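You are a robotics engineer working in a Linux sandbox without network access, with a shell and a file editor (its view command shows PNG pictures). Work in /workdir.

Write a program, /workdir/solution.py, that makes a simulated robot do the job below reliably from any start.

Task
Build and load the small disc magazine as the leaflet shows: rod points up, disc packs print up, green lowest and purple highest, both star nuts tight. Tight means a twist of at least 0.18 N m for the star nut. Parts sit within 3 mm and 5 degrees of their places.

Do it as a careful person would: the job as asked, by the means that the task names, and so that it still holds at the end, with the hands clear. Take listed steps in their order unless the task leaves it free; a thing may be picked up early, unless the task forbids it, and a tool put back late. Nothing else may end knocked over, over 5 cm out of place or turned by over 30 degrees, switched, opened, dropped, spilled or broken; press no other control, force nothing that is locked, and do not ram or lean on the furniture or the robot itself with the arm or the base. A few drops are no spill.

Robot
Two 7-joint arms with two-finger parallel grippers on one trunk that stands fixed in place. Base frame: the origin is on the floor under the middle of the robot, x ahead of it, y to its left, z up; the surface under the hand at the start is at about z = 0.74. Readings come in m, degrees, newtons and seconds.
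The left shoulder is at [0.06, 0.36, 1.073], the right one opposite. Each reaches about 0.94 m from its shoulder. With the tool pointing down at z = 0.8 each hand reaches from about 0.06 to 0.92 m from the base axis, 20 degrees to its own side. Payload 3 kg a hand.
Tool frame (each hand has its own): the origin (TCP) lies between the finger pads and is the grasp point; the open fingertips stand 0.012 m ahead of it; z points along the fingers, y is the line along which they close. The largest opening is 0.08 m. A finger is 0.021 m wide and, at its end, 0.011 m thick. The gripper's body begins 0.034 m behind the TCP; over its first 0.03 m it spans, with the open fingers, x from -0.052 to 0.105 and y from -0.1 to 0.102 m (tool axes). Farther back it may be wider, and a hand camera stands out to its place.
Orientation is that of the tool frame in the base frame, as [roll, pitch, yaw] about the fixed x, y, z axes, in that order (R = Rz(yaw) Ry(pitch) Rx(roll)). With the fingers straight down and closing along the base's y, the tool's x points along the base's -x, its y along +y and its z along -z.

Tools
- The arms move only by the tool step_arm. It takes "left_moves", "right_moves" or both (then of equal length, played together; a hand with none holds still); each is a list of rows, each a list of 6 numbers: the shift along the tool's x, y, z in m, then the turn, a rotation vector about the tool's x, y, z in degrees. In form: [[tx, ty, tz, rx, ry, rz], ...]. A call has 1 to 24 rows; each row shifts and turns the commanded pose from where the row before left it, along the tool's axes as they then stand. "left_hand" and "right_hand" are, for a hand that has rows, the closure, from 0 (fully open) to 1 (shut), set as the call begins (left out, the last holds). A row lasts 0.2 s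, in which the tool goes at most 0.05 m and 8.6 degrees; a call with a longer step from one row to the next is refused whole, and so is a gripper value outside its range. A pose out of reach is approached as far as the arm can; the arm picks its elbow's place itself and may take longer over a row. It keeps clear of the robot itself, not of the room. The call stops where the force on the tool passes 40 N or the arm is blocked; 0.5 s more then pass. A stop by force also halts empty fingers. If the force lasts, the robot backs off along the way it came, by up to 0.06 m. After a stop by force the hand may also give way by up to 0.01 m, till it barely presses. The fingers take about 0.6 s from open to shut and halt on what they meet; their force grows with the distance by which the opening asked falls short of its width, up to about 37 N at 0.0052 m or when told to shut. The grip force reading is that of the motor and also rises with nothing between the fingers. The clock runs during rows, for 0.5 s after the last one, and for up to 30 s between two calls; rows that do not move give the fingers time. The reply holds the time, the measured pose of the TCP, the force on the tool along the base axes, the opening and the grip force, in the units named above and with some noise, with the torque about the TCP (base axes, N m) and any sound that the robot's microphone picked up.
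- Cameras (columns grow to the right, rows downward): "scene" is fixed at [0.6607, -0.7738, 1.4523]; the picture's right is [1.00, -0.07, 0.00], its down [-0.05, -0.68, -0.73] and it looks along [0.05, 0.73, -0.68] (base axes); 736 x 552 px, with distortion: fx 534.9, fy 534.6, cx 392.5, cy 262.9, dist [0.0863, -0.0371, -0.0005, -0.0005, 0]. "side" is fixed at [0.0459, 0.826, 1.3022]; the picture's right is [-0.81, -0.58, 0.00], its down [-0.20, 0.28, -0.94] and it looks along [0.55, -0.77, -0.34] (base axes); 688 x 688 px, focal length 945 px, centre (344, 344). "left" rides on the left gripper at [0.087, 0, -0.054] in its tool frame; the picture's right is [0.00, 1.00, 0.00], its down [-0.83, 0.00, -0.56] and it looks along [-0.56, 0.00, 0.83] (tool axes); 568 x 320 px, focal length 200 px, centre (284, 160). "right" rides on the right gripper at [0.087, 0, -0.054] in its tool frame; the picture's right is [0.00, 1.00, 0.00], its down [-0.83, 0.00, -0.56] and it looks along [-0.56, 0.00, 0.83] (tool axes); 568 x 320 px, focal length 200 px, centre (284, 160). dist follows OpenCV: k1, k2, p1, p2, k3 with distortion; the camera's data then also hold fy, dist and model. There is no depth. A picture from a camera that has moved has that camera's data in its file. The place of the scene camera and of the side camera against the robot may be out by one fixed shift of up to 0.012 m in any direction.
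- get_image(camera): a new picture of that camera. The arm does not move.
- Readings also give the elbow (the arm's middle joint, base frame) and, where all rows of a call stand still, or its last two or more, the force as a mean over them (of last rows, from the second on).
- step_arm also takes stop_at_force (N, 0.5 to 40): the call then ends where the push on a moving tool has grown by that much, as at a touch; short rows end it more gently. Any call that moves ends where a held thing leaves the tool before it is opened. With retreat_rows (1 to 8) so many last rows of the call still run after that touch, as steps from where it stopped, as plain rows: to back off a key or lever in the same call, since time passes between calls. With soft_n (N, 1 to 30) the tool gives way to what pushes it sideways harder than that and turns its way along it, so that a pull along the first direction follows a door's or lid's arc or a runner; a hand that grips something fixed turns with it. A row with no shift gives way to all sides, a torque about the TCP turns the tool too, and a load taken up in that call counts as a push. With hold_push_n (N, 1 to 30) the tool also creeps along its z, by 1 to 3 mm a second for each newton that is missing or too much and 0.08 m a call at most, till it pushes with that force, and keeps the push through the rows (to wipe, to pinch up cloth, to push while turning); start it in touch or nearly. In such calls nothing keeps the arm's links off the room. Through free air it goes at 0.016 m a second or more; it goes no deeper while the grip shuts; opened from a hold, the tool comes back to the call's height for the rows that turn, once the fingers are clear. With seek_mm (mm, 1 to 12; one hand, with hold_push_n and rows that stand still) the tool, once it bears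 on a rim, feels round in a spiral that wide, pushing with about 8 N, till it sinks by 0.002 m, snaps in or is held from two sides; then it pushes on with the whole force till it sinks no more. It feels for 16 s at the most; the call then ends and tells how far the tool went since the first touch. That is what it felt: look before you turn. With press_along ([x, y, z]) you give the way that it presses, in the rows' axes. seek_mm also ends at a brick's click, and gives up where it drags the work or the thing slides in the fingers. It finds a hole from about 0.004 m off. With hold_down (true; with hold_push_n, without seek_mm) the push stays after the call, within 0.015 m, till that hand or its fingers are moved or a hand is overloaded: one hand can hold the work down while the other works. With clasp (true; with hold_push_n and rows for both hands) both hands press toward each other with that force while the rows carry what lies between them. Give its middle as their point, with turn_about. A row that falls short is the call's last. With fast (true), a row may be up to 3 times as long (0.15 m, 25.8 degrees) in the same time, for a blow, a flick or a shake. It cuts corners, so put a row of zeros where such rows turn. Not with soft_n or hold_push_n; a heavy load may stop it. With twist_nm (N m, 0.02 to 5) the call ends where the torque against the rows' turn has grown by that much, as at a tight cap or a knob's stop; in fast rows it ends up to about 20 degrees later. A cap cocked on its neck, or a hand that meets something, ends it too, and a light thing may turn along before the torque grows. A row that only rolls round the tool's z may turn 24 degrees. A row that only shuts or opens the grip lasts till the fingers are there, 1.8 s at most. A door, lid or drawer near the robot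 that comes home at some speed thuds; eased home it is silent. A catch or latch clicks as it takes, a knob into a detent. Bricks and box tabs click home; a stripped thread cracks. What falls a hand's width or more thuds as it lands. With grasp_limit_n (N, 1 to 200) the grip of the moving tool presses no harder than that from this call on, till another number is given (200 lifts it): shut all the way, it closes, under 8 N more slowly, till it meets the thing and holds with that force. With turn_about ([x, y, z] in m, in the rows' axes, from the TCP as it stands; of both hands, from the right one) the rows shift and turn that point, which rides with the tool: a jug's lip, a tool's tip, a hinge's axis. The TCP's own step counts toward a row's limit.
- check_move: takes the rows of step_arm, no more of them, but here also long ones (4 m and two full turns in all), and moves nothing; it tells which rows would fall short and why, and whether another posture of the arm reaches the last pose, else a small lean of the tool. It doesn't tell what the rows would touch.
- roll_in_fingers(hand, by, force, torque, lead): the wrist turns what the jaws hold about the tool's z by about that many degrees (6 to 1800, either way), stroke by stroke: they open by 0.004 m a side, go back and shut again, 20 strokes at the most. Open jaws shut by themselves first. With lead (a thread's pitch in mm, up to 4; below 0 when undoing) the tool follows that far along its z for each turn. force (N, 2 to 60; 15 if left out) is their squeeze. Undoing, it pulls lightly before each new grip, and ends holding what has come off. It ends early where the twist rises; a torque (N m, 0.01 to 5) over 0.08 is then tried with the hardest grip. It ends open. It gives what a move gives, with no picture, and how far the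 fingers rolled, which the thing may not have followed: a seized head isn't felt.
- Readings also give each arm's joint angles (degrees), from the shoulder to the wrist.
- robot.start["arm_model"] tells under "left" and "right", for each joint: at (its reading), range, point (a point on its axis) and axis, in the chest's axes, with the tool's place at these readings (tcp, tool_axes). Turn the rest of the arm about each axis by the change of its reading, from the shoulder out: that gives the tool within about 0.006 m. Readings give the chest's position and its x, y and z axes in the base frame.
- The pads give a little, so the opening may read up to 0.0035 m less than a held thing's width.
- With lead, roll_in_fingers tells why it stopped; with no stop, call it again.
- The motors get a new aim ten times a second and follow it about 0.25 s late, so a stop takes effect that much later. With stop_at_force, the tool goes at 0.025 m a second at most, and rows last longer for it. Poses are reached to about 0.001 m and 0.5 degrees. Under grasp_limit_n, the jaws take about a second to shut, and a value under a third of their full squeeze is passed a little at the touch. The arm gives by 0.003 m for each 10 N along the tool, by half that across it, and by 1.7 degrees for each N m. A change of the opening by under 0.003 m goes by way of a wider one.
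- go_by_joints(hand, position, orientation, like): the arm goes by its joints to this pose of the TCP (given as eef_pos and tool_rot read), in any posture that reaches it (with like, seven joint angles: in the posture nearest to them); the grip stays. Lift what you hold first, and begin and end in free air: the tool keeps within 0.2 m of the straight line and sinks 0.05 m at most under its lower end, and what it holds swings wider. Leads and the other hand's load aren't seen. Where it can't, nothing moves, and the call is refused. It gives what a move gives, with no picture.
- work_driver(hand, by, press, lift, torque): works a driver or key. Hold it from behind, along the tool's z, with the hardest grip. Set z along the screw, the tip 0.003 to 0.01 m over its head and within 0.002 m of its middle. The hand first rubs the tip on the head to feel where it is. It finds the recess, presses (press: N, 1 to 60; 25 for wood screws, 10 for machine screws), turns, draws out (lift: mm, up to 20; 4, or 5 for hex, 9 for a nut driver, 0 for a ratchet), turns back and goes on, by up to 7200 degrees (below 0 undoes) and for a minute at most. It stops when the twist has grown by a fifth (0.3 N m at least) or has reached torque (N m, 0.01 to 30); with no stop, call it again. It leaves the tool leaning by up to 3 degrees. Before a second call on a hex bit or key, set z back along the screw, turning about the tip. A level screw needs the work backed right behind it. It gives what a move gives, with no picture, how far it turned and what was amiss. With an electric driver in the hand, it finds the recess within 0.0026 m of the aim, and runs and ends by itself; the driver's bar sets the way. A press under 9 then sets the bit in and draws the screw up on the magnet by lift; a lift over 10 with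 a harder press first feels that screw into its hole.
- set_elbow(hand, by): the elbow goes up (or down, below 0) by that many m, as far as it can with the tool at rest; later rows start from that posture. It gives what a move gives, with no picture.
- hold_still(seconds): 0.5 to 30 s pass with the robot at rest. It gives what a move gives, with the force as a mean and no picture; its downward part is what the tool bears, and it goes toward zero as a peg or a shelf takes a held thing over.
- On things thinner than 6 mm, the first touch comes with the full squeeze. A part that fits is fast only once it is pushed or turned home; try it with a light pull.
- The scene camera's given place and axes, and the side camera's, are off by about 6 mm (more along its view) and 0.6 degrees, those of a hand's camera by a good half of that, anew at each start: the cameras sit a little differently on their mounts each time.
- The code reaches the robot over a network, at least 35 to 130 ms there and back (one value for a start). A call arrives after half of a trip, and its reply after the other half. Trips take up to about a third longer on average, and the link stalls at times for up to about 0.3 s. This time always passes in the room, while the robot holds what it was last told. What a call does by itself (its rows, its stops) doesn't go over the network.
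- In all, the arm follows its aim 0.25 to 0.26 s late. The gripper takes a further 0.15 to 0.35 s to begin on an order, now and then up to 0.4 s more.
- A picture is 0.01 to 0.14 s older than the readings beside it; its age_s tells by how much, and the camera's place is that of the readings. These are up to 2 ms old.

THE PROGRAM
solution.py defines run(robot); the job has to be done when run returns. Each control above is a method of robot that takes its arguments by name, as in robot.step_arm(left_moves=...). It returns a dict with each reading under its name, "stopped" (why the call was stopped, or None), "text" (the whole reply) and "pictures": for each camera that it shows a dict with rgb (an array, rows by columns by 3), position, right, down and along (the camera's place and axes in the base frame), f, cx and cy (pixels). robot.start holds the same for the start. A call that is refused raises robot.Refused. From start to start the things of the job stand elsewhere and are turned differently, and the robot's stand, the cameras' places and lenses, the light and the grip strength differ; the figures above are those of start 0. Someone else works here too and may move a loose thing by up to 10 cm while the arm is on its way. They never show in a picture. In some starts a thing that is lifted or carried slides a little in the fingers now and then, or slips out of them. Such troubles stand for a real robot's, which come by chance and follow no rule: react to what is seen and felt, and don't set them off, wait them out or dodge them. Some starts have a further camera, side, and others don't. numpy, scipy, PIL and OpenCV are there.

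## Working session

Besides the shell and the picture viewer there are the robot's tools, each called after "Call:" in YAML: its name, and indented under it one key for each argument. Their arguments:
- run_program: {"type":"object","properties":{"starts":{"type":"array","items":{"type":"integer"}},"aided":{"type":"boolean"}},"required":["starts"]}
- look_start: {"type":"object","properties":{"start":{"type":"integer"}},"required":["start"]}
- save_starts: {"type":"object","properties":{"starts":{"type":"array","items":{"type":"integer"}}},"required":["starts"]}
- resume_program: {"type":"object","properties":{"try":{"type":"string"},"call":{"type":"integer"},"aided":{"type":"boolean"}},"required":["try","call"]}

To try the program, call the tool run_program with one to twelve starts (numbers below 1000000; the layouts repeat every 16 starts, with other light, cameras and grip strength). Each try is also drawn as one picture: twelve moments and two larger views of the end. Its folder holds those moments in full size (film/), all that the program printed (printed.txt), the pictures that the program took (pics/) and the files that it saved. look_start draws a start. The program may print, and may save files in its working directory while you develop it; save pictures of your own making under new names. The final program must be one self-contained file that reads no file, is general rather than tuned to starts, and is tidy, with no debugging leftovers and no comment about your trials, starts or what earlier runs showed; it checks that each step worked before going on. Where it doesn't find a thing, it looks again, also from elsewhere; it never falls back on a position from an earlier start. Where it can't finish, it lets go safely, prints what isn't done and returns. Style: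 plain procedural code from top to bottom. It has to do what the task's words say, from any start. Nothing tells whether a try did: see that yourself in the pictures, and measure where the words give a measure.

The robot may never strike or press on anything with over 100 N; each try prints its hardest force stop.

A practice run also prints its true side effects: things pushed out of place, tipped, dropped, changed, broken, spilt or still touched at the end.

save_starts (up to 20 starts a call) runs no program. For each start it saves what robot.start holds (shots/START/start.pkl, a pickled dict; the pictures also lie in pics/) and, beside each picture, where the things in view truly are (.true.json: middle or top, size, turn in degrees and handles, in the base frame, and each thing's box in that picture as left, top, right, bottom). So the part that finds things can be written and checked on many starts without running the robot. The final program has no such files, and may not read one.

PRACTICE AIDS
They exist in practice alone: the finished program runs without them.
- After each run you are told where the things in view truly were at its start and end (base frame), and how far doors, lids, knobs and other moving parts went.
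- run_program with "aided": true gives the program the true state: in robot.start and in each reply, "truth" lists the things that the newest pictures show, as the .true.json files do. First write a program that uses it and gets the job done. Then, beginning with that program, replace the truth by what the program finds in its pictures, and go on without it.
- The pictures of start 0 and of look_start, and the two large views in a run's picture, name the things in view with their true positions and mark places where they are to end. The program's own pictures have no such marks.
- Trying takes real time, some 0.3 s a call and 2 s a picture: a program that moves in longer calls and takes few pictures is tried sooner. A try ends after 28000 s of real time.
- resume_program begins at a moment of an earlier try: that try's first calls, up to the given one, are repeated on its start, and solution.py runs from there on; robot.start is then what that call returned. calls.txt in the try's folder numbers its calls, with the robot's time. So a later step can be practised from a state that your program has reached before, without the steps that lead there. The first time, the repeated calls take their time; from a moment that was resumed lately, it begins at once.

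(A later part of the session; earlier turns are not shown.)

```bash
cd /workdir; cat p4.py
```

```text
# ---------------------------------------------------------------- knowing where things are

def covers(name, frame, point):
    x, y, _ = carried(inv(frame), [point])[0]
    return outside(x, y, *SHAPES[kind_of(name)][0][2:5]) < 0.006


def block_hole(rod):
    return state["things"]["block"] @ upright(BLOCK_HOLES[rod], 0, 0.008)


def note(name, frame):
    """Records where a thing is, a round one with its x level. The rods that still stand in the block go with it."""
    state["things"][name] = frame @ turn("z", np.degrees(np.arctan2(-frame[2, 0], frame[2, 1])) * (is_round(name) and abs(frame[2, 2]) < 0.99))
    if name == "block":
        for rod in state["in block"]:
            state["things"][rod] = block_hole(rod)


def best_find(name, views):
    """Where the views show an upright part that is not one of the other known things, or None."""
    kind, finds = kind_of(name), []
    for view in views:
        for score, frame in candidates(kind, view)[:4]:
            frame, support = fit(name, frame, view, 1.0)
            taken = any(covers(other, place, frame[:3, 3]) for other, place in state["things"].items() if other not in BLOCK_HOLES)
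            if support > 0.5 and score + support > SEARCH[kind][3] + 0.85 and not taken:
                finds.append((score + support - norm(frame[:2, 3] - view["position"][:2]) / 2, frame))
    return max(finds, key=lambda find: find[0])[1] if finds else None


def survey(x=0.64, pitch=2):
    stops = (("left", 0.40), ("left", 0.12), ("right", -0.44), ("right", -0.16))
    return [look_from(hand, upright(x, y, 1.03) @ turn("y", pitch) @ DOWN) for hand, y in stops]


def views_around(hand, place):
    """Close views of a place from all sides."""
    views = []
    for yaw, pitch, z in ((60, 0, 0.92), (0, -20, 0.93), (-15, 0, 0.91), (-90, 0, 0.91), (-170, 20, 0.92), (-90, 0, 0.98)):
        tool = upright(*place[:2], z, bearing(hand, place) + HANDS[hand] * yaw) @ turn("y", pitch) @ DOWN
        views.append(look_from(hand, shifted(tool, (*-tool[:2, 2] * (z - TABLE - 0.03) - (0.1 * (z > 0.95), 0), 0))))
    return views


def calibrate(hand, base, views):
    """Looks at the base from all sides, and so finds the mount of the hand's camera and the base as that arm sees it."""
    views = [view for view in views if view["hand"] == hand] + views_around(hand, base[:3, 3])
    state["mounts"][hand] = np.zeros(7)
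    for reach in (1.5, 0.5, 0.5, 0.2, 0.2):
        fits = [(*fit("base", base, view, reach), view) for view in views]
        least = min(0.5, np.median([support for _, support, _ in fits]))
        sights = [matches("base", frame, view, 2) for frame, support, view in fits if support >= least]
        base = adjust(base, sights, level_freedom("base", base), [hand])
    print("DBG base", hand, base[:3, 3].round(4), round(heading(base), 2), round(support_of("base", base, views), 2), (state["mounts"][hand] * 1000).round(1))
    if support_of("base", base, views) < 0.6:
        raise Mishap("The %s hand's pictures of the base do not agree." % hand)
    state["bases"][hand] = state["things"]["base"] = base


def map_table(views):
    """Notes where bare wood is seen, where it ends at the foot of the leaflet, and how far each place is inside its borders."""
    maps = [colour_maps(view, 0.0) for view in views]
    wood = np.max([cv2.morphologyEx(masks["wood"], cv2.MORPH_OPEN, np.ones((5, 5), np.uint8)) for masks in maps], axis=0)
    seen = np.max([sum(masks.values()) for masks in maps], axis=0)
    state["bare"] = cv2.distanceTransform(np.uint8(wood), cv2.DIST_L2, 5) * CELL
    blocked = cv2.morphologyEx(seen - wood, cv2.MORPH_OPEN, np.ones((25, 11), np.uint8)) > 0
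    edge = np.where(blocked & (MAP_X > (MAP_X * wood).max(0)) & (wood.mean(0) > 0.25), MAP_X, MAP_X.max()).min(0)
    state["far edge"] = cv2.erode(edge[None], np.ones((1, 21), np.uint8))[0]
    border = max(cv2.findContours(np.uint8(wood), cv2.RETR_EXTERNAL, cv2.CHAIN_APPROX_SIMPLE)[0], key=cv2.contourArea)
    inside = cv2.fillPoly(np.zeros(wood.shape, np.uint8), [cv2.convexHull(border)], 1) * (MAP_X < state["far edge"])
    state["inside"] = cv2.distanceTransform(inside, cv2.DIST_L2, 5) * CELL


def find(names, views):
    """Finds upright parts in the views; for those that are not found there, it looks again from elsewhere."""
    for other_look in ((0.64, 2), (0.74, -12), (0.58, 14), None):
        for name in names:
            frame = None if name in state["things"] else best_find(name, views)
            if frame is not None:
                note(name, frame)
        missing = [name for name in names if name not in state["things"]]
        if not missing:
            return
        views = survey(*other_look) if other_look else []
    raise Stuck("Not found: %s." % ", ".join(missing))


def find_everything():
    state.update(things={}, mounts={})
    views = survey()
    find(["base"], views)
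    for hand in HANDS:
        calibrate(hand, state["things"]["base"], views)
    for view in views:
        view["maps"].clear()
    state["first survey"] = views
    map_table(views)
    find(LOOSE, views)
    return True


def give_up_place(name):
    state["in block"].discard(name)
    state["missing"][name] = state["things"].pop(name)
    raise Mishap("The %s is not seen where it should be." % name)


def measure(name, view):
    """Checks in a view that a loose part is about where it was thought to be, and notes the exact place of an upright one."""
    thing = "block" if name in state["in block"] else name
    frame, support = fit(thing, state["things"][thing], view)
    print("DBG measure", name, ((frame - state["things"][thing])[:2, 3] * 1000).round(1), round(support, 2))
    if support < (0.72 if thing == "block" else 0.45):
        give_up_place(thing)
    if is_upright(frame):
        note(thing, frame)
    elif norm((frame - state["things"][thing])[:3, 3]) > 0.006:
        give_up_place(thing)
    if thing != name and matches(name, state["things"][name], view, 3)[-1] < 0.3:
        give_up_place(name)


# ---------------------------------------------------------------- finding a part that may lie in any way

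def middle_of(kind):
    """The frame at the middle of a part's main prism, in the part's frame."""
    return upright(0, 0, np.mean(SHAPES[kind][0][5:7]))


def turned_over(kind, frame):
    return frame @ middle_of(kind) @ turn("y", 180) @ inv(middle_of(kind))


def without_known(view):
    """The view with the outlines of the known things blanked out."""
    for name, frame in state["things"].items():
        rows = outline([(*prism[:-1], ANY) for prism in SHAPES[kind_of(name)]], carried(inv(frame), [lens(view)[0]])[0])
        for ends in carried(frame, rows[:, None, :3] + rows[:, None, 6:9] * [[-0.002], [0.002]]):
            paint(view["clear"], view, ends, 1)
    return view


def clues(kind, view, blur):
    """For each pixel: the edge through it, as cosine and sine of twice its direction, and how well its colour suits the part."""
    if (kind, blur) not in view["maps"]:
        x, y = (cv2.Sobel(view["rgb"], -1, k, 1 - k, scale=12.5 / np.exp(view["wood"].mean())) for k in (1, 0))
        edges = np.dstack([np.sum(x * x - y * y, -1), np.sum(2 * x * y, -1)]) / (np.sum(x * x + y * y, -1, keepdims=True) + 25)
        masks = colour_masks(view, view["rgb"])
        own = masks["grey"] | masks["black"] if kind == "rod" else masks[SEARCH[kind][0]]
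        image = np.dstack([edges * np.sqrt(1 + blur ** 2 / 2), 1.5 * own - 0.5 - 0.5 * masks["wood"]]) * view["clear"][..., None]
        view["maps"][kind, blur] = cv2.GaussianBlur(np.float32(image), (0, 0), blur)
    return view["maps"][kind, blur]


def intrusion(kind, middles):
    """How deep a part with its middle at each of these frames would be in the table, past its border or in another thing."""
    core = carried(middles, [(0, 0, z) for z in (np.linspace(-0.048, 0.048, 7) if kind == "rod" else [0])])
    if kind == "rod":
        core[..., 2] = np.where(np.abs(middles[:, 2:3, 2]) > 0.9, np.maximum(core[..., 2], middles[:, 2:3, 3] - 0.015), core[..., 2])
    thinnest = min(SHAPES[kind][0][2], np.ptp(SHAPES[kind][0][5:7]) / 2)
    gaps = gaps_of(as_balls(core.reshape(-1, 3), thinnest), obstacles()).reshape(len(core), -1).min(1)
    lowest = carried(middles, skin(kind)[::3] - middle_of(kind)[:3, 3])[..., 2].min(1)
    inside = map_coordinates(state["inside"], ((middles[:, :2, 3] - (MAP_X[0, 0], MAP_Y[0, 0])) / CELL).T, order=1)
    return np.maximum(-np.min([gaps, lowest - TABLE, inside - 0.018], axis=0) - 0.0025, 0)


def likeness(kind, middles, views, blur, colour=0.5):
    """How well the views show the part's main prism with its middle at each of these frames."""
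    rows = outline([(*SHAPES[kind][0][:-1], ANY)], np.array([0.1, 0.1 * (kind == "ring"), 0.3]))
    rows = rows[np.linspace(0, len(rows) - 1, 36).astype(int)]
    points = rows[:, :3] - middle_of(kind)[:3, 3]
    scores = 0
    for view in views:
        eye = np.einsum("ni,nij->nj", lens(view)[0] - middles[:, :3, 3], middles[:, :3, :3])
        if is_round(kind):
            facing = middles @ turn("z", np.degrees(np.arctan2(eye[:, 1], eye[:, 0])))
            eye[:, :2] = 1
        else:
            facing = middles.copy()
        facing[:, :3, :3] *= np.sign(eye)[:, None]
        pixels = project(view, carried(facing, points))
        across = unit(project(view, carried(facing, points + 0.001 * rows[:, 6:9])) - pixels)[..., ::-1] * (-1, 1)
        across *= np.sign(np.sum(across * (pixels - pixels.mean(1, keepdims=True)), -1, keepdims=True))
        inner, edge, outer = (sample(clues(kind, view, blur), pixels + step * across) for step in (-2.5, 0, 2.5))
        x, y = np.moveaxis(across, -1, 0)
        scores += np.mean(edge[..., 0] * (x * x - y * y) + edge[..., 1] * 2 * x * y
                          + colour * (inner[..., 2] - 0.5 * np.maximum(outer[..., 2], 0)), 1)
    return scores / len(views) - 100 * intrusion(kind, middles)


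def along_edges(points, views):
    """Frames at the points, with their z along the line that agrees best with the edges there in all views."""
    planes = 0.02 * np.diag(UP)
    for view in views:
        eye, axes, _ = lens(view)
        cos, sin, _ = sample(clues("rod", view, 3), project(view, points.reshape(200, -1, 3))).reshape(-1, 3).T
        angle = np.arctan2(sin, cos) / 2
        normals = unit(np.cross(points - eye, np.c_[-np.sin(angle), np.cos(angle)] @ axes[:, :2].T))
        planes = planes + np.hypot(cos, sin)[:, None, None] * normals[:, :, None] * normals[:, None]
    lines = np.linalg.eigh(planes)[1][..., 0]
    return shifted(rotated(180 * unit(lines + UP)), points)


def likely_frames(kind, views, low, high):
    """The likeliest frames of a part in a box: random ones where the colour suits, each bettered by trial."""
    random = np.random.default_rng(0)
    points = random.uniform(low, high, (600, 500, 3))
    suits = sum(sample(clues(kind, view, 1.5), project(view, points))[..., 2] for view in views).ravel()
    points = points.reshape(-1, 3)[suits > max(0.5 * suits.max(), 0)]
    points = np.vstack([chunk[distances(chunk, obstacles()).min(0) > 0.002] for chunk in np.array_split(points, 20)])
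    if not len(points):
        return []
    points = random.choice(points, 40000)
    turns = rotated(Rotation.from_quat(random.normal(size=(len(points), 4))).as_rotvec(degrees=True))
    middles = along_edges(points, views) if kind == "rod" else shifted(turns, points) @ upright(0, 0.04 * (kind == "ring"))
    scores = np.concatenate([likeness(kind, chunk, views, 3) for chunk in np.array_split(middles, 20)])
    size = norm(skin(kind) - middle_of(kind)[:3, 3], axis=1).max()
    for count, rounds, blur in ((1500, 12, 3), (300, 30, 1.5), (80, 50, 0.7)):
        middles = middles[np.argsort(-scores)[:count]]
        scores = likeness(kind, middles, views, blur)
        for _ in range(rounds):
            twists = random.normal(size=(count, 6)) * random.uniform(0, 0.0015 * blur, (count, 1)) / np.repeat([1, size], 3)
            trials = displaced(middles, twists)
            better = likeness(kind, trials, views, blur)
            middles, scores = np.where((better > scores)[:, None, None], trials, middles), np.maximum(better, scores)
    found = []
    for middle in middles[np.argsort(-scores)]:
        if all(norm((middle - other)[:3, 3]) > 0.008 or abs(middle[:3, 2] @ other[:3, 2]) < 0.96 for other in found):
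            found.append(middle)
    return [middle @ inv(middle_of(kind)) for middle in found[:4]]


def standing_rod(views, place):
    """The likeliest frame near a place of a rod that stands on the table. It mirrors the wood there, so only its edges tell."""
    spots = np.mgrid[-0.07:0.07:0.002, -0.07:0.07:0.002, :1].reshape(3, -1).T + (*place[:2], TABLE)
    frames = shifted(np.eye(4), spots[distances(spots, obstacles()).min(0) > 0.004])
    return frames[likeness("rod", frames @ middle_of("rod"), views, 1.5, 0).argmax()]


def print_shown(frame, view):
    """Above zero if the face of a pack that a view shows is as the frame has it: printed on top, blank below."""
    toward = unit(lens(view)[0] - frame[:3, 3]) @ frame[:3, 2]
    x, y = np.mgrid[-0.013:0.013:14j, -0.013:0.013:14j]
    pixels = project(view, carried(frame, np.dstack([x, y, np.full_like(x, 0.015 * (toward > 0))])))
    return toward * np.mean(sample(view["clear"], pixels) * (colour_masks(view, sample(view["rgb"], pixels))["grey"] - 0.05))


def end_evidence(name, frame, views):
    """How strong the edges are at the two ends of a rod's outline."""
    profiles = filter(None, (edge_profiles(name, frame, view, 0) for view in views))
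    strengths = np.concatenate([[0]] + [strength[np.abs(points[:, 2] - 0.053) > 0.041, 0] for points, _, _, strength in profiles])
    return np.sqrt(strengths.clip(0, 20)).mean()


def refined(name, frame, views, freedom):
    """The frame fitted to the edges in the views, with the right end up."""
    kind = kind_of(name)
    frame = fit_all(name, frame, views, freedom)
    ends = [frame, turned_over(kind, frame)]
    if kind in PACKS:
        return max(ends, key=lambda end: sum(print_shown(end, view) for view in views))
    if kind in ("plate", "ring") or (kind == "rod" and abs(frame[2, 2]) > 0.9):
        return max(ends, key=lambda end: end[2, 2])
    slides, evidence = (np.arange(-0.03, 0.0301, 0.002), end_evidence) if kind == "rod" else (np.arange(-0.003, 0.0031, 0.001), support_of)
    for index, end in enumerate(ends):
        slid = end @ shifted(np.eye(4), np.outer(slides, UP))
        scores = [evidence(name, frame, views) for frame in slid] - 200 * intrusion(kind, slid @ middle_of(kind))
        ends[index] = fit_all(name, slid[scores.argmax()], views, freedom)
    print("DBG ends", name, [round(evidence(name, end, views), 2) for end in ends])
    return max(ends, key=lambda end: evidence(name, end, views))


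def at_rest(kind, frame, ground=TABLE):
    """The frame tipped onto the nearest side and set on the ground at that height."""
    tilt = np.degrees(np.arccos(np.clip(frame[2, 2], -1, 1)))
    tip = np.radians(90 * round(tilt / 90) - tilt) * unit(np.cross(UP, frame[:3, 2]))
    frame = displaced(frame @ middle_of(kind), np.r_[0, 0, 0, tip]) @ inv(middle_of(kind))
    return shifted(frame, (ground - carried(frame, skin(kind))[:, 2].min()) * UP)


def ground_under(kind, frame):
    """The height of the highest thing under a part."""
    prisms = obstacles()
    side, above = offsets(carried(frame, skin(kind)), prisms)
    return (prisms[((side < -0.002) & (above > 0)).any(1), -1] - 0.0007).max(initial=TABLE)


def likeliest(name, hand, views, place, guesses):
    """The frame near a place that the views support best, and that support. Seats and level rests are preferred."""
    kind, views = kind_of(name), [without_known(view) for view in views]
    homes = list(seats(kind, hand).values()) + ([block_hole(name)] if kind == "rod" else [])
    finds = [(support_of(name, home, views) + 0.1, home) for home in homes]
    roughs = likely_frames(kind, views, (*place[:2] - 0.11, TABLE), (*place[:2] + 0.11, TABLE + 0.14))
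    for rough in guesses + roughs + ([standing_rod(views, place)] if kind == "rod" else []):
        free = refined(name, rough, views, FREE)
        ground = ground_under(kind, free)
        level = at_rest(kind, free, ground)
        level = at_rest(kind, refined(name, level, views, level_freedom(name, level)), ground)
        finds += [(support_of(name, frame, views) + bonus - 50 * intrusion(kind, frame[None] @ middle_of(kind))[0], frame)
                  for frame, bonus in ((free, 0), (level, 0.05))]
    print("DBG supports", name, np.round([find[0] for find in finds], 2))
    return max(finds, key=lambda find: find[0])


def hints(name, views):
    """Places where a new survey shows the part's colour and the first one did not, likeliest first."""
    colour, new = "grey" if kind_of(name) == "rod" else SEARCH[kind_of(name)][0], 0
    for view, first in zip(views, state["first survey"]):
        for other, frame in state["things"].items():
            for x, y, half_x, half_y, radius, foot, top, _ in SHAPES[kind_of(other)]:
                paint(view["clear"], view, carried(frame, [(*point + (x, y), z) for point in rim(half_x, half_y, radius)[0] for z in (foot, top)]), 3)
        before = colour_maps(first, 0.005)
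        new += colour_maps(view, 0.005)[colour] * cv2.erode(sum(before.values()) - before[colour], np.ones((3, 3)))
    new, places = cv2.GaussianBlur(new * (state["inside"] > 0), (0, 0), 8), []
    while new.max() > 0.005 and len(places) < 3:
        places.append(np.array([MAP_X.flat[new.argmax()], MAP_Y.flat[new.argmax()], TABLE]))
        print("DBG hint", places[-1].round(3), new.max().round(3))
        new[np.hypot(MAP_X - places[-1][0], MAP_Y - places[-1][1]) < 0.08] = 0
    return places


def search(name):
    """Finds a part that has slipped or has been moved: near its last place, else anywhere on the table."""
    kind, last = kind_of(name), state["missing"][name]
    if name == "block":
        find([name], survey())
        return state["things"][name] @ turn("z", 180 * (state["things"][name][:2, 0] @ last[:2, 0] < 0))
    places, surveyed, guesses = [(last @ middle_of(kind))[:3, 3]], False, []
    for _ in range(9):
        place = places.pop(0)
        hand = max(HANDS, key=lambda hand: spare_reach(hand, upright(*place) @ DOWN))
        support, frame = likeliest(name, hand, views_around(hand, place), place, guesses)
        middle, guesses = (frame @ middle_of(kind))[:3, 3], []
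        print("DBG search", name, place.round(3), round(support, 2), middle.round(4), frame[:3, 2].round(3))
        if support > 0.6 and norm((middle - place)[:2]) < 0.04:
            return frame
        if support > 0.45 and norm((middle - place)[:2]) >= 0.04:
            places, guesses = [middle] + places, [frame]
        if not places and not surveyed:
            places = hints(name, survey()) + [state["things"][thing][:3, 3] for thing in ("base", "block")]
            surveyed = True
        if not places:
            break
    raise Stuck("The %s is not found." % name)
```

```bash
cd /workdir; cat p5.py
```

```text
# ---------------------------------------------------------------- choosing how to hold and place a part

# Width across the fingers and height of the fingertips over the foot of an upright part that is to be fitted.
FITTING_GRIP = {"cylinder": (0.008, 0.0385), "plate": (0.05, 0.005), "rod": (0.01, 0.078), "ring": (0.058, 0.0025),
                "nut": (0.03, 0.0075), **{colour: (0.05, 0.006) for colour in PACKS}}

# For any other grip: the width, and the points along and up the part that the pads may be aimed at.
HOLDS = {"cylinder": (0.026, [(0, 0.018), (0, 0.027), (0, 0.009)]), "plate": (0.05, [(0, 0.0067)]), "nut": (0.03, [(0, 0.012)]),
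         "rod": (0.01, [(0, up) for up in (0.05, 0.035, 0.07, 0.089, 0.018)]),
         "ring": (0.058, [(along, 0.0045) for along in (0, 0.02, -0.02, 0.04, -0.04)]),
         **{colour: (0.05, [(0, 0.0075)]) for colour in PACKS}}

# Heights of a part's foot over the table: when it is seated, the most from which it may be left to sink into its seat,
# the most at which it has passed every rim, and the height at which it first meets one.
SEATING = {"cylinder": (0.008, 0.012, 0.022, 0.0275), "plate": (0.045, 0.048, 0.054, 0.057), "rod": (0.008, 0.011, 0.02, 0.0275),
           "green": (0.059, 0.064, 0.069, 0.114), "red": (0.074, 0.076, 0.084, 0.114), "purple": (0.089, 0.09, 0.099, 0.114),
           "ring": (0.105, 0.105, 0.111, 0.122), "nut": (0.115, 0.121, 0.132, 0.122)}
TALL = ("cylinder", "rod")
MOST_LEAN = 52
BACKS = np.arange(0, 0.0151, 0.001)
HANDOVER = (0.64, 0, 1.0)


def seats(kind, hand="left"):
    """The frames, as that arm sees them, of the seats on the base at which a part of that kind is still missing."""
    places = {"rod": ROD_HOLES, "nut": POSTS}.get(kind, [(0, 0)])
    return {place: state["bases"][hand] @ upright(*place, SEATING[kind][0])
            for place in places if (kind, place) not in state["fitted"].values()}


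def turns_of(kind, frame, step=5):
    """All the frames in which a part lies the same way."""
    return frame @ turn("z", np.arange(0, 360, step if is_round(kind) else 180))


def seat_goals(kind):
    return turns_of(kind, at_height(next(iter(seats(kind).values())), TABLE + SEATING[kind][1]))


def grip_frame(along, up, pitch):
    """A tool frame in a part's frame; the fingers close along the part's x."""
    return upright(0, along, up, 90) @ turn("y", pitch) @ DOWN


def fitting_grips(kind, rolls=(0,)):
    """Ways to hold an upright part from above, plainest first, as (awkwardness, lean, tool frame in the part's, width)."""
    width, tips = FITTING_GRIP[kind]
    ways = []
    for pitch, roll in itertools.product([0] if kind == "nut" else range(-45, 46, 5), rolls):
        height = tips + 0.012 * np.cos(np.radians(pitch)) + 0.0105 * np.sin(np.radians(abs(pitch))) + 0.0002 * abs(roll)
        ways.append((abs(roll) / 20, abs(pitch), grip_frame(0, height, pitch) @ turn("x", roll), width))
    return sorted(ways, key=lambda way: way[0] + way[1] / 40)


def any_grips(kind, frame):
    """Ways to hold a part as it lies, plainest first, in the same form. The pads must reach well onto its sides."""
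    width, aims = HOLDS[kind]
    tilt = np.degrees(np.arccos(np.clip(frame[2, 2], -1, 1)))
    points, ways = skin(kind), []
    pitches = [pitch for pitch in range(-175, 181, 5) if abs(abs(pitch) - tilt) < MOST_LEAN and (pitch % 10 == 0 or pitch % 45 == 0)]
    for pitch, (along, up), shift, roll in itertools.product(pitches, aims, (0, -0.006, 0.006), (0, -4, 4, -8, 8) if tilt < 1 else (0,)):
        sides = [(side * width / 2, along, z) for side in (-1, 1) for z in np.linspace(*SHAPES[kind][0][5:7], 40)]
        grips = grip_frame(along, up, pitch) @ turn("x", roll) @ shifted(np.eye(4), [(shift, 0, -0.001 - back) for back in BACKS])
        x, _, z = np.moveaxis(carried(inv(grips), sides), -1, 0)
        bites = -outside(x, z, 0.0105, 0.012, 0).reshape(-1, 2, 40).min(2).max(1)
        tips = carried(turns_of(kind, frame, 180)[:, None] @ grips, np.vstack(finger_corners(width + 2 * GAP)))[..., 2].min(2).max(0)
        usable = np.flatnonzero((bites > 0.0025) & (carried(inv(grips), points)[..., 2].min(1) > -0.03) & (tips > TABLE + 0.0007))
        for index in usable[::2]:
            awkward = 200 * max(0.008 - bites[index], 0) + 30 * abs(shift) + 12 * norm(np.subtract((along, up), aims[0])) + abs(roll) / 10
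            ways.append((awkward, abs(abs(pitch) - tilt), grips[index], width))
    return sorted(ways, key=lambda way: way[0] + way[1] / 40)


def easiest(hand, tools, opening, prisms, least_room):
    """Of these tool frames, the one with most room, reach and wrist travel to spare, as (ease, frame); or None."""
    poses, spare = as_poses(hand, tools), spare_reach(hand, tools)
    wound = np.abs(HANDS[hand] * (poses[:, 5] - bearing(hand, poses)) + 45)
    lean = norm(poses[:, 3:5], axis=1)
    tips = carried(tools, np.vstack(finger_corners(opening)))[..., 2].min(1)
    failures = sum(norm(tools[:, :3, :3] - failed[:3, :3], axis=(1, 2)) + 20 * norm((tools - failed)[:, :3, 3], axis=1) < 0.7
                   for failed in state["failed"])
    usable = np.flatnonzero((spare > 0) & (wound < 145) & (lean < MOST_LEAN) & (wrist_bend(hand, tools) > 0.05)
                            & (tips > TABLE + 0.0007) & (failures < 3))
    if not len(usable):
        return None
    few = arm_balls(hand, tools[usable], opening, np.r_[0:2 * len(FINGER):9, -len(BODY):0:23, -9:0])
    most_room = np.zeros(len(tools))
    most_room[usable] = gaps_of(few.reshape(-1, 4), prisms).reshape(len(few), -1).min(1)
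    comfort = np.minimum(spare, 0.025) / 0.04 - 0.4 * (wound / 145) ** 3 - lean / 80 - np.abs(tools[:, 2, 1]) - failures
    most_ease, best = comfort + np.minimum(most_room / 0.008, 1), None
    for index in sorted(np.flatnonzero(most_room > least_room), key=lambda index: -most_ease[index]):
        if best and best[0] >= most_ease[index]:
            break
        free = room(hand, tools[index], opening, prisms)
        ease = comfort[index] + min(free / 0.008, 1)
        if free > least_room and (best is None or ease > best[0]):
            best = ease, tools[index]
    return best


def easiest_take(name, hand, grip, width, prisms):
    tools = turns_of(kind_of(name), state["things"][name]) @ grip
    tools = tools[np.abs(tools[:, 2, 1]) < 0.42]
    return len(tools) and easiest(hand, tools, width + 2 * GAP, prisms, 0.002)


def squared(frame):
    """A part's frame in the tool's once the pads have centred it and turned it square."""
    axis = unit(frame[:3, 2] * (1, 0, 1))
    across = np.array([0, np.copysign(1, frame[1, 0]), 0])
    return np.vstack([np.c_[across, np.cross(axis, across), axis, frame[:3, 3] * (1, 0, 1)], (0, 0, 0, 1)])


def plan_move(name, goals, grips):
    """The easiest way for one hand to take a part from where it is to one of the goal frames, or None."""
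    prisms, best = obstacles([name]), None
    for awkward, lean, grip, width in grips:
        if best and best["ease"] > 3.25 - awkward - lean / 40:
            break
        puts = goals @ inv(squared(inv(grip)))
        for hand in HANDS if puts[:, 2, 2].min() < -np.cos(np.radians(MOST_LEAN)) else ():
            take = easiest_take(name, hand, grip, width, prisms)
            put = take and easiest(hand, puts, width + 2 * GAP, prisms, 0.001)
            if put and (best is None or take[0] + put[0] - awkward > best["ease"]):
                best = {"ease": take[0] + put[0] - awkward, "name": name, "hand": hand, "opening": width + 2 * GAP,
                        "take": take[1], "put": put[1]}
    return best


def meeting(hand, grip, width, next_grip, next_width):
    """Tool frames at which a hand can pass a part to the other one, their fingers closing crosswise; or None."""
    side, lean = HANDS[hand], np.degrees(np.arccos(np.clip(-grip[2, 2], -1, 1))) / 2
    for twist in (-90 * side, 90 * side):
        giver = upright(*HANDOVER) @ turn("x", -side * lean) @ turn("z", twist) @ DOWN
        for taker in giver @ inv(grip) @ turn("z", np.array([-90, 90])) @ next_grip:
            if side * taker[1, 2] > 0.3 and taker[2, 2] < 0.3 and taker[0, 0] < -0.7:
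                ours, theirs = arm_balls(hand, giver, width), arm_balls(OTHER[hand], taker, next_width)
                if np.min(norm(ours[:, None, :3] - theirs[:, :3], axis=-1) - ours[:, 3:] - theirs[:, 3]) > 0.004:
                    return giver, taker
    return None


def meeting_place(giver, tools, openings):
    """The two hands' tool frames, shifted together to the lowest place where they can meet and part."""
    prisms, spots = obstacles(), np.array([(x, y, 0) for x in (0.7, 0.66, 0.62) for y in np.linspace(-0.18, 0.18, 7)])
    scores = handiness(spots, prisms) + 0.3 * spots[:, 0] - 0.1 * np.abs(spots[:, 1])
    for height, spot in itertools.product((0.83, 0.86, 0.9, 0.95), spots[np.argsort(-scores)]):
        there = {hand: shifted(tool, spot + height * UP - HANDOVER) for hand, tool in tools.items()}
        legs = [(hand, there[hand] @ upright(0, 0, -back)) for hand, back in ((giver, 0), (OTHER[giver], 0.12), (OTHER[giver], 0), (giver, 0.12))]
        if all(spare_reach(hand, tool) > 0.02 and room(hand, tool @ upright(0, 0, -back), openings[hand], prisms) > 0.018
               for hand, tool in there.items() for back in (0, 0.06, 0.12)) and reachable(legs):
            return there
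    return tools


def plan_handover(name, goals):
    """A way for one hand to take a part that has toppled, and for the other to take it over and set it upright; or None."""
    kind, prisms, frame = kind_of(name), obstacles([name]), state["things"][name]
    ends = {hand: [(grip, width, put[1]) for _, _, grip, width in fitting_grips(kind)[:9]
                   for put in [easiest(hand, goals @ grip, width + 2 * GAP, prisms, 0.001)] if put][:3] for hand in HANDS}
    for _, _, grip, width in any_grips(kind, frame) if is_round(kind) else ():
        for hand in HANDS:
            take = ends[OTHER[hand]] and easiest_take(name, hand, grip, width, prisms)
            for next_grip, next_width, put in ends[OTHER[hand]] if take else ():
                tools = meeting(hand, grip, width, next_grip, next_width)
                if tools:
                    return {"ease": take[0], "name": name, "hand": hand, "opening": width + 2 * GAP, "take": take[1], "put": put,
                            "handover": (*tools, next_grip, next_width)}
    return None


def plan_fit(name):
    """A plan that brings a part to its seat, or None. Of parts that have toppled, only a rod is fitted as it is taken."""
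    kind, frame = kind_of(name), state["things"][name]
    if is_upright(frame):
        return plan_move(name, seat_goals(kind), fitting_grips(kind))
    if kind != "rod":
        return None
    if frame[2, 2] > 0.8:
        return plan_move(name, seat_goals(kind), any_grips(kind, frame))
    return plan_handover(name, seat_goals(kind)) or plan_move(name, seat_goals(kind), any_grips(kind, frame))


def plan_with(changes, planner, name):
    """The plan that there would be with some things in other places, or gone."""
    things = state["things"]
    state["things"] = {key: frame for key, frame in {**things, **changes}.items() if frame is not None}
    plan = planner(name)
    state["things"] = things
    return plan


def staging_spots(name, keep_free=()):
    """Free places on the table, handiest first, where the part would be clear of the given balls."""
    top = TABLE + skin(kind_of(name))[:, 2].max() + 0.01
    prisms = np.array([*obstacles([name])] + [(x, y, 1, 0, *[radius] * 3, TABLE) for x, y, z, radius in keep_free if z - radius < top])
    size = norm(skin(kind_of(name)) - middle_of(kind_of(name))[:3, 3], axis=1).max()
    x, y, bare = np.stack([MAP_X, MAP_Y, state["bare"]])[:, ::5, ::5].reshape(3, -1)
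    spots = np.c_[x, y, np.full_like(x, TABLE)][bare > min(size, 0.04) + 0.02]
    spots = spots[distances(spots, prisms).min(0) > size + 0.02]
    spots, chosen = spots[np.argsort(-handiness(spots, prisms))], []
    while len(spots) and len(chosen) < 8:
        chosen.append(spots[0])
        spots = spots[norm(spots - spots[0], axis=1) > 0.07]
    return chosen


def lying_goals(name, frame):
    """Frames in which a part rests on the free places of the table with the same side up as in that frame."""
    kind = kind_of(name)
    level = at_rest(kind, frame)
    level = shifted(level, -(level @ middle_of(kind))[:3, 3] * (1, 1, 0))
    return np.array([upright(*spot[:2], 0, yaw) @ level for spot in staging_spots(name) for yaw in range(0, 360, 20)]).reshape(-1, 4, 4)


def plan_shift(name, keep_free=()):
    """A plan that sets a part upright on a place of the table from which it can be fitted, or None."""
    kind, frame, goals = kind_of(name), state["things"][name], []
    for spot in staging_spots(name, keep_free) if kind != "rod" or is_upright(frame) else ():
        for yaw in [0] if is_round(kind) else range(0, 180, 30):
            plan = plan_with({name: upright(*spot, yaw)}, plan_fit, name)
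            if plan and plan["ease"] > 1.2:
                goals += list(turns_of(kind, upright(*spot, yaw), 20))
    if not goals:
        return None
    goals = np.array(goals)
    if frame[2, 2] < 0.9:
        return plan_move(name, goals, any_grips(kind, frame)) or plan_handover(name, goals)
    from_above = fitting_grips(kind, range(-18, 19, 6) if kind in TALL else (0,))
    return plan_move(name, goals, sorted(from_above + any_grips(kind, frame), key=lambda way: way[0] + way[1] / 40))


def plan_lift_out(name):
    """A plan that lays a toppled part down again where it can be taken to be set upright, or None."""
    kind, frame = kind_of(name), state["things"][name]
    goals = [] if is_upright(frame) else lying_goals(name, frame)
    while len(goals):
        plan = plan_move(name, np.concatenate([turns_of(kind, goal, 180) for goal in goals]), any_grips(kind, frame))
        laid = plan and at_rest(kind, plan["put"] @ squared(inv(plan["take"]) @ frame))
        if plan is None or plan_with({name: laid}, plan_fit, name) or plan_with({name: laid}, plan_shift, name):
            return plan
        apart = norm(((goals - laid) @ middle_of(kind))[:, :3, 3], axis=1)
        goals = goals[(apart > apart.min() + 0.01) | (goals[:, :3, 2] @ laid[:3, 2] < 0.5)]
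    return None


def plan_clearing(name):
    """A plan that shifts a loose part that is in the way of taking or moving this one, or None."""
    loose = [other for other in state["things"] if other not in (name, "base", "block", *state["fitted"])]
    plans = (plan_with(dict.fromkeys(loose), planner, name) for planner in (plan_fit, plan_shift, plan_lift_out, plan_drag))
    plan = next(filter(None, plans), None)
    if plan is None:
        return None
    stroke = np.linspace(0, plan.get("pull", 0 * UP), 8)
    balls = np.vstack(arm_balls(plan["hand"], shifted(plan["take"], stroke), plan["opening"]))
    if "pull" in plan:
        balls = np.vstack([balls, as_balls(np.vstack(carried(shifted(state["things"][name], stroke), skin(kind_of(name)))), 0.03)])
    rooms = {other: gaps_of(balls, obstacles(set(state["things"]) - {other})).min() for other in loose}
    plans = (plan_shift(other, balls[::3]) for other in sorted(rooms, key=rooms.get) if rooms[other] < 0.004)
    return next(filter(None, plans), None)


def fingertip_places(aim, opening, finger):
    """Tool frames that set the tip of one finger, or of both when they are shut, on a point, and no other on the table."""
    leans = [(x, y, 0) for x in range(-49, 50, 7) for y in range(-49, 50, 7)]
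    tools = (rotated(leans)[:, None] @ turn("z", np.arange(0, 360, 15)) @ DOWN).reshape(-1, 4, 4)
    corners = carried(tools, finger_corners(opening)[finger] if opening else np.vstack(finger_corners(0)))
    low = np.exp((corners[..., 2:].min(1, keepdims=True) - corners[..., 2:]) / 0.002)
    tools = shifted(tools, aim - np.c_[np.sum(low * corners, 1)[:, :2] / low.sum(1), corners[..., 2].min(1)])
    return tools[carried(tools, np.vstack(finger_corners(opening)))[..., 2].min(1) > TABLE + 0.0025]


def contacts(kind, frame, pull):
    """Where a fingertip can be set to move a part that way, as (point, free run): on its top, or behind it if it would roll."""
    middle, radius = (frame @ middle_of(kind))[:3, 3], SHAPES[kind][0][2]
    across = np.cross(frame[:3, 2], UP)
    rolls = kind in TALL and norm(across) > 0.5
    aims = [middle + along * frame[:3, 2] for along in ((0, -0.03, 0.03) if rolls and kind == "rod" else (0,))]
    if rolls and abs(unit(pull) @ unit(across)) > 0.1:
        behind = -np.sign(pull @ across) * unit(across) * (radius + 0.016) - 0.4 * radius * UP
        return [(aim + behind, 0.01) for aim in aims if abs(unit(pull) @ unit(across)) > 0.8]
    top = carried(frame, skin(kind))[:, 2].max()
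    aims = carried(frame, [(0, -0.037, 0), (0, 0.037, 0)]) if kind == "ring" else aims
    return [(np.r_[aim[:2], top if is_upright(frame) else min(top, aim[2] + radius)], 0) for aim in aims]


def plan_drag(name, anyhow=False):
    """A plan that moves a part over the table with a fingertip, to a handier place; or None. An open hand reaches farther.
    Anyhow: a short way only, but also to a worse place, or against something that may turn it."""
    kind, frame, prisms = kind_of(name), state["things"][name], obstacles([name])
    points, middle = carried(frame, skin(kind)), (frame @ middle_of(kind))[:3, 3]

    @functools.cache
    def starts(aim, run):
        found = [(start[0] - 3 * opening, start[1], hand, opening)
                 for hand, (opening, finger) in itertools.product(HANDS, ((0, 0), (OPEN, 0), (OPEN, 1)))
                 for start in [easiest(hand, fingertip_places(aim, opening, finger), opening, obstacles() if run else prisms, 0.002)] if start]
        return sorted(found, key=lambda start: -start[0])

    lengths = (0.035,) if anyhow else (0.03, 0.06, 0.09, 0.13)
    pulls = carried(turn("z", heading(frame) + np.arange(0, 360, 15)), [(length, 0, 0) for length in lengths]).reshape(-1, 3)
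    gains = handiness(middle + pulls, prisms) - handiness(middle[None], prisms) - norm(pulls, axis=1) / 10
    gains -= sum(norm(middle + pulls - place, axis=1) < 0.02 for dragged, place in state["dragged"] if dragged == name)
    least = min(distances(points, prisms).min() - 0.0005, 0.003)
    for pull in pulls[np.argsort(-gains)[:np.sum(gains > (-0.05 if anyhow else 0.005))]]:
        clear = anyhow or distances(np.vstack(points + np.linspace(0, pull, 10)[:, None]), prisms).min() > least
        for aim, run in contacts(kind, frame, pull) if clear else ():
            stroke = pull + run * unit(pull)
            for _, start, hand, opening in starts(tuple(aim), run):
                if all(room(hand, tool, opening, prisms) > 0.002 and spare_reach(hand, tool) > 0 for tool in shifted(start, np.linspace(0, stroke, 10))):
                    return {"name": name, "hand": hand, "opening": opening, "take": start, "pull": stroke, "on top": not run}
    return None


def plan_remedy(names):
    """A plan that brings one of these parts nearer to being fitted, or None. Dragging would topple a tall part."""
    tall = any(kind_of(name) in TALL and is_upright(state["things"][name]) for name in names)
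    planners = (plan_shift, plan_clearing, plan_drag) if tall else (plan_shift, plan_lift_out, plan_drag, plan_clearing)
    planners += (functools.partial(plan_drag, anyhow=True),)
    return next(filter(None, (planner(name) for planner in planners for name in names)), None)
```

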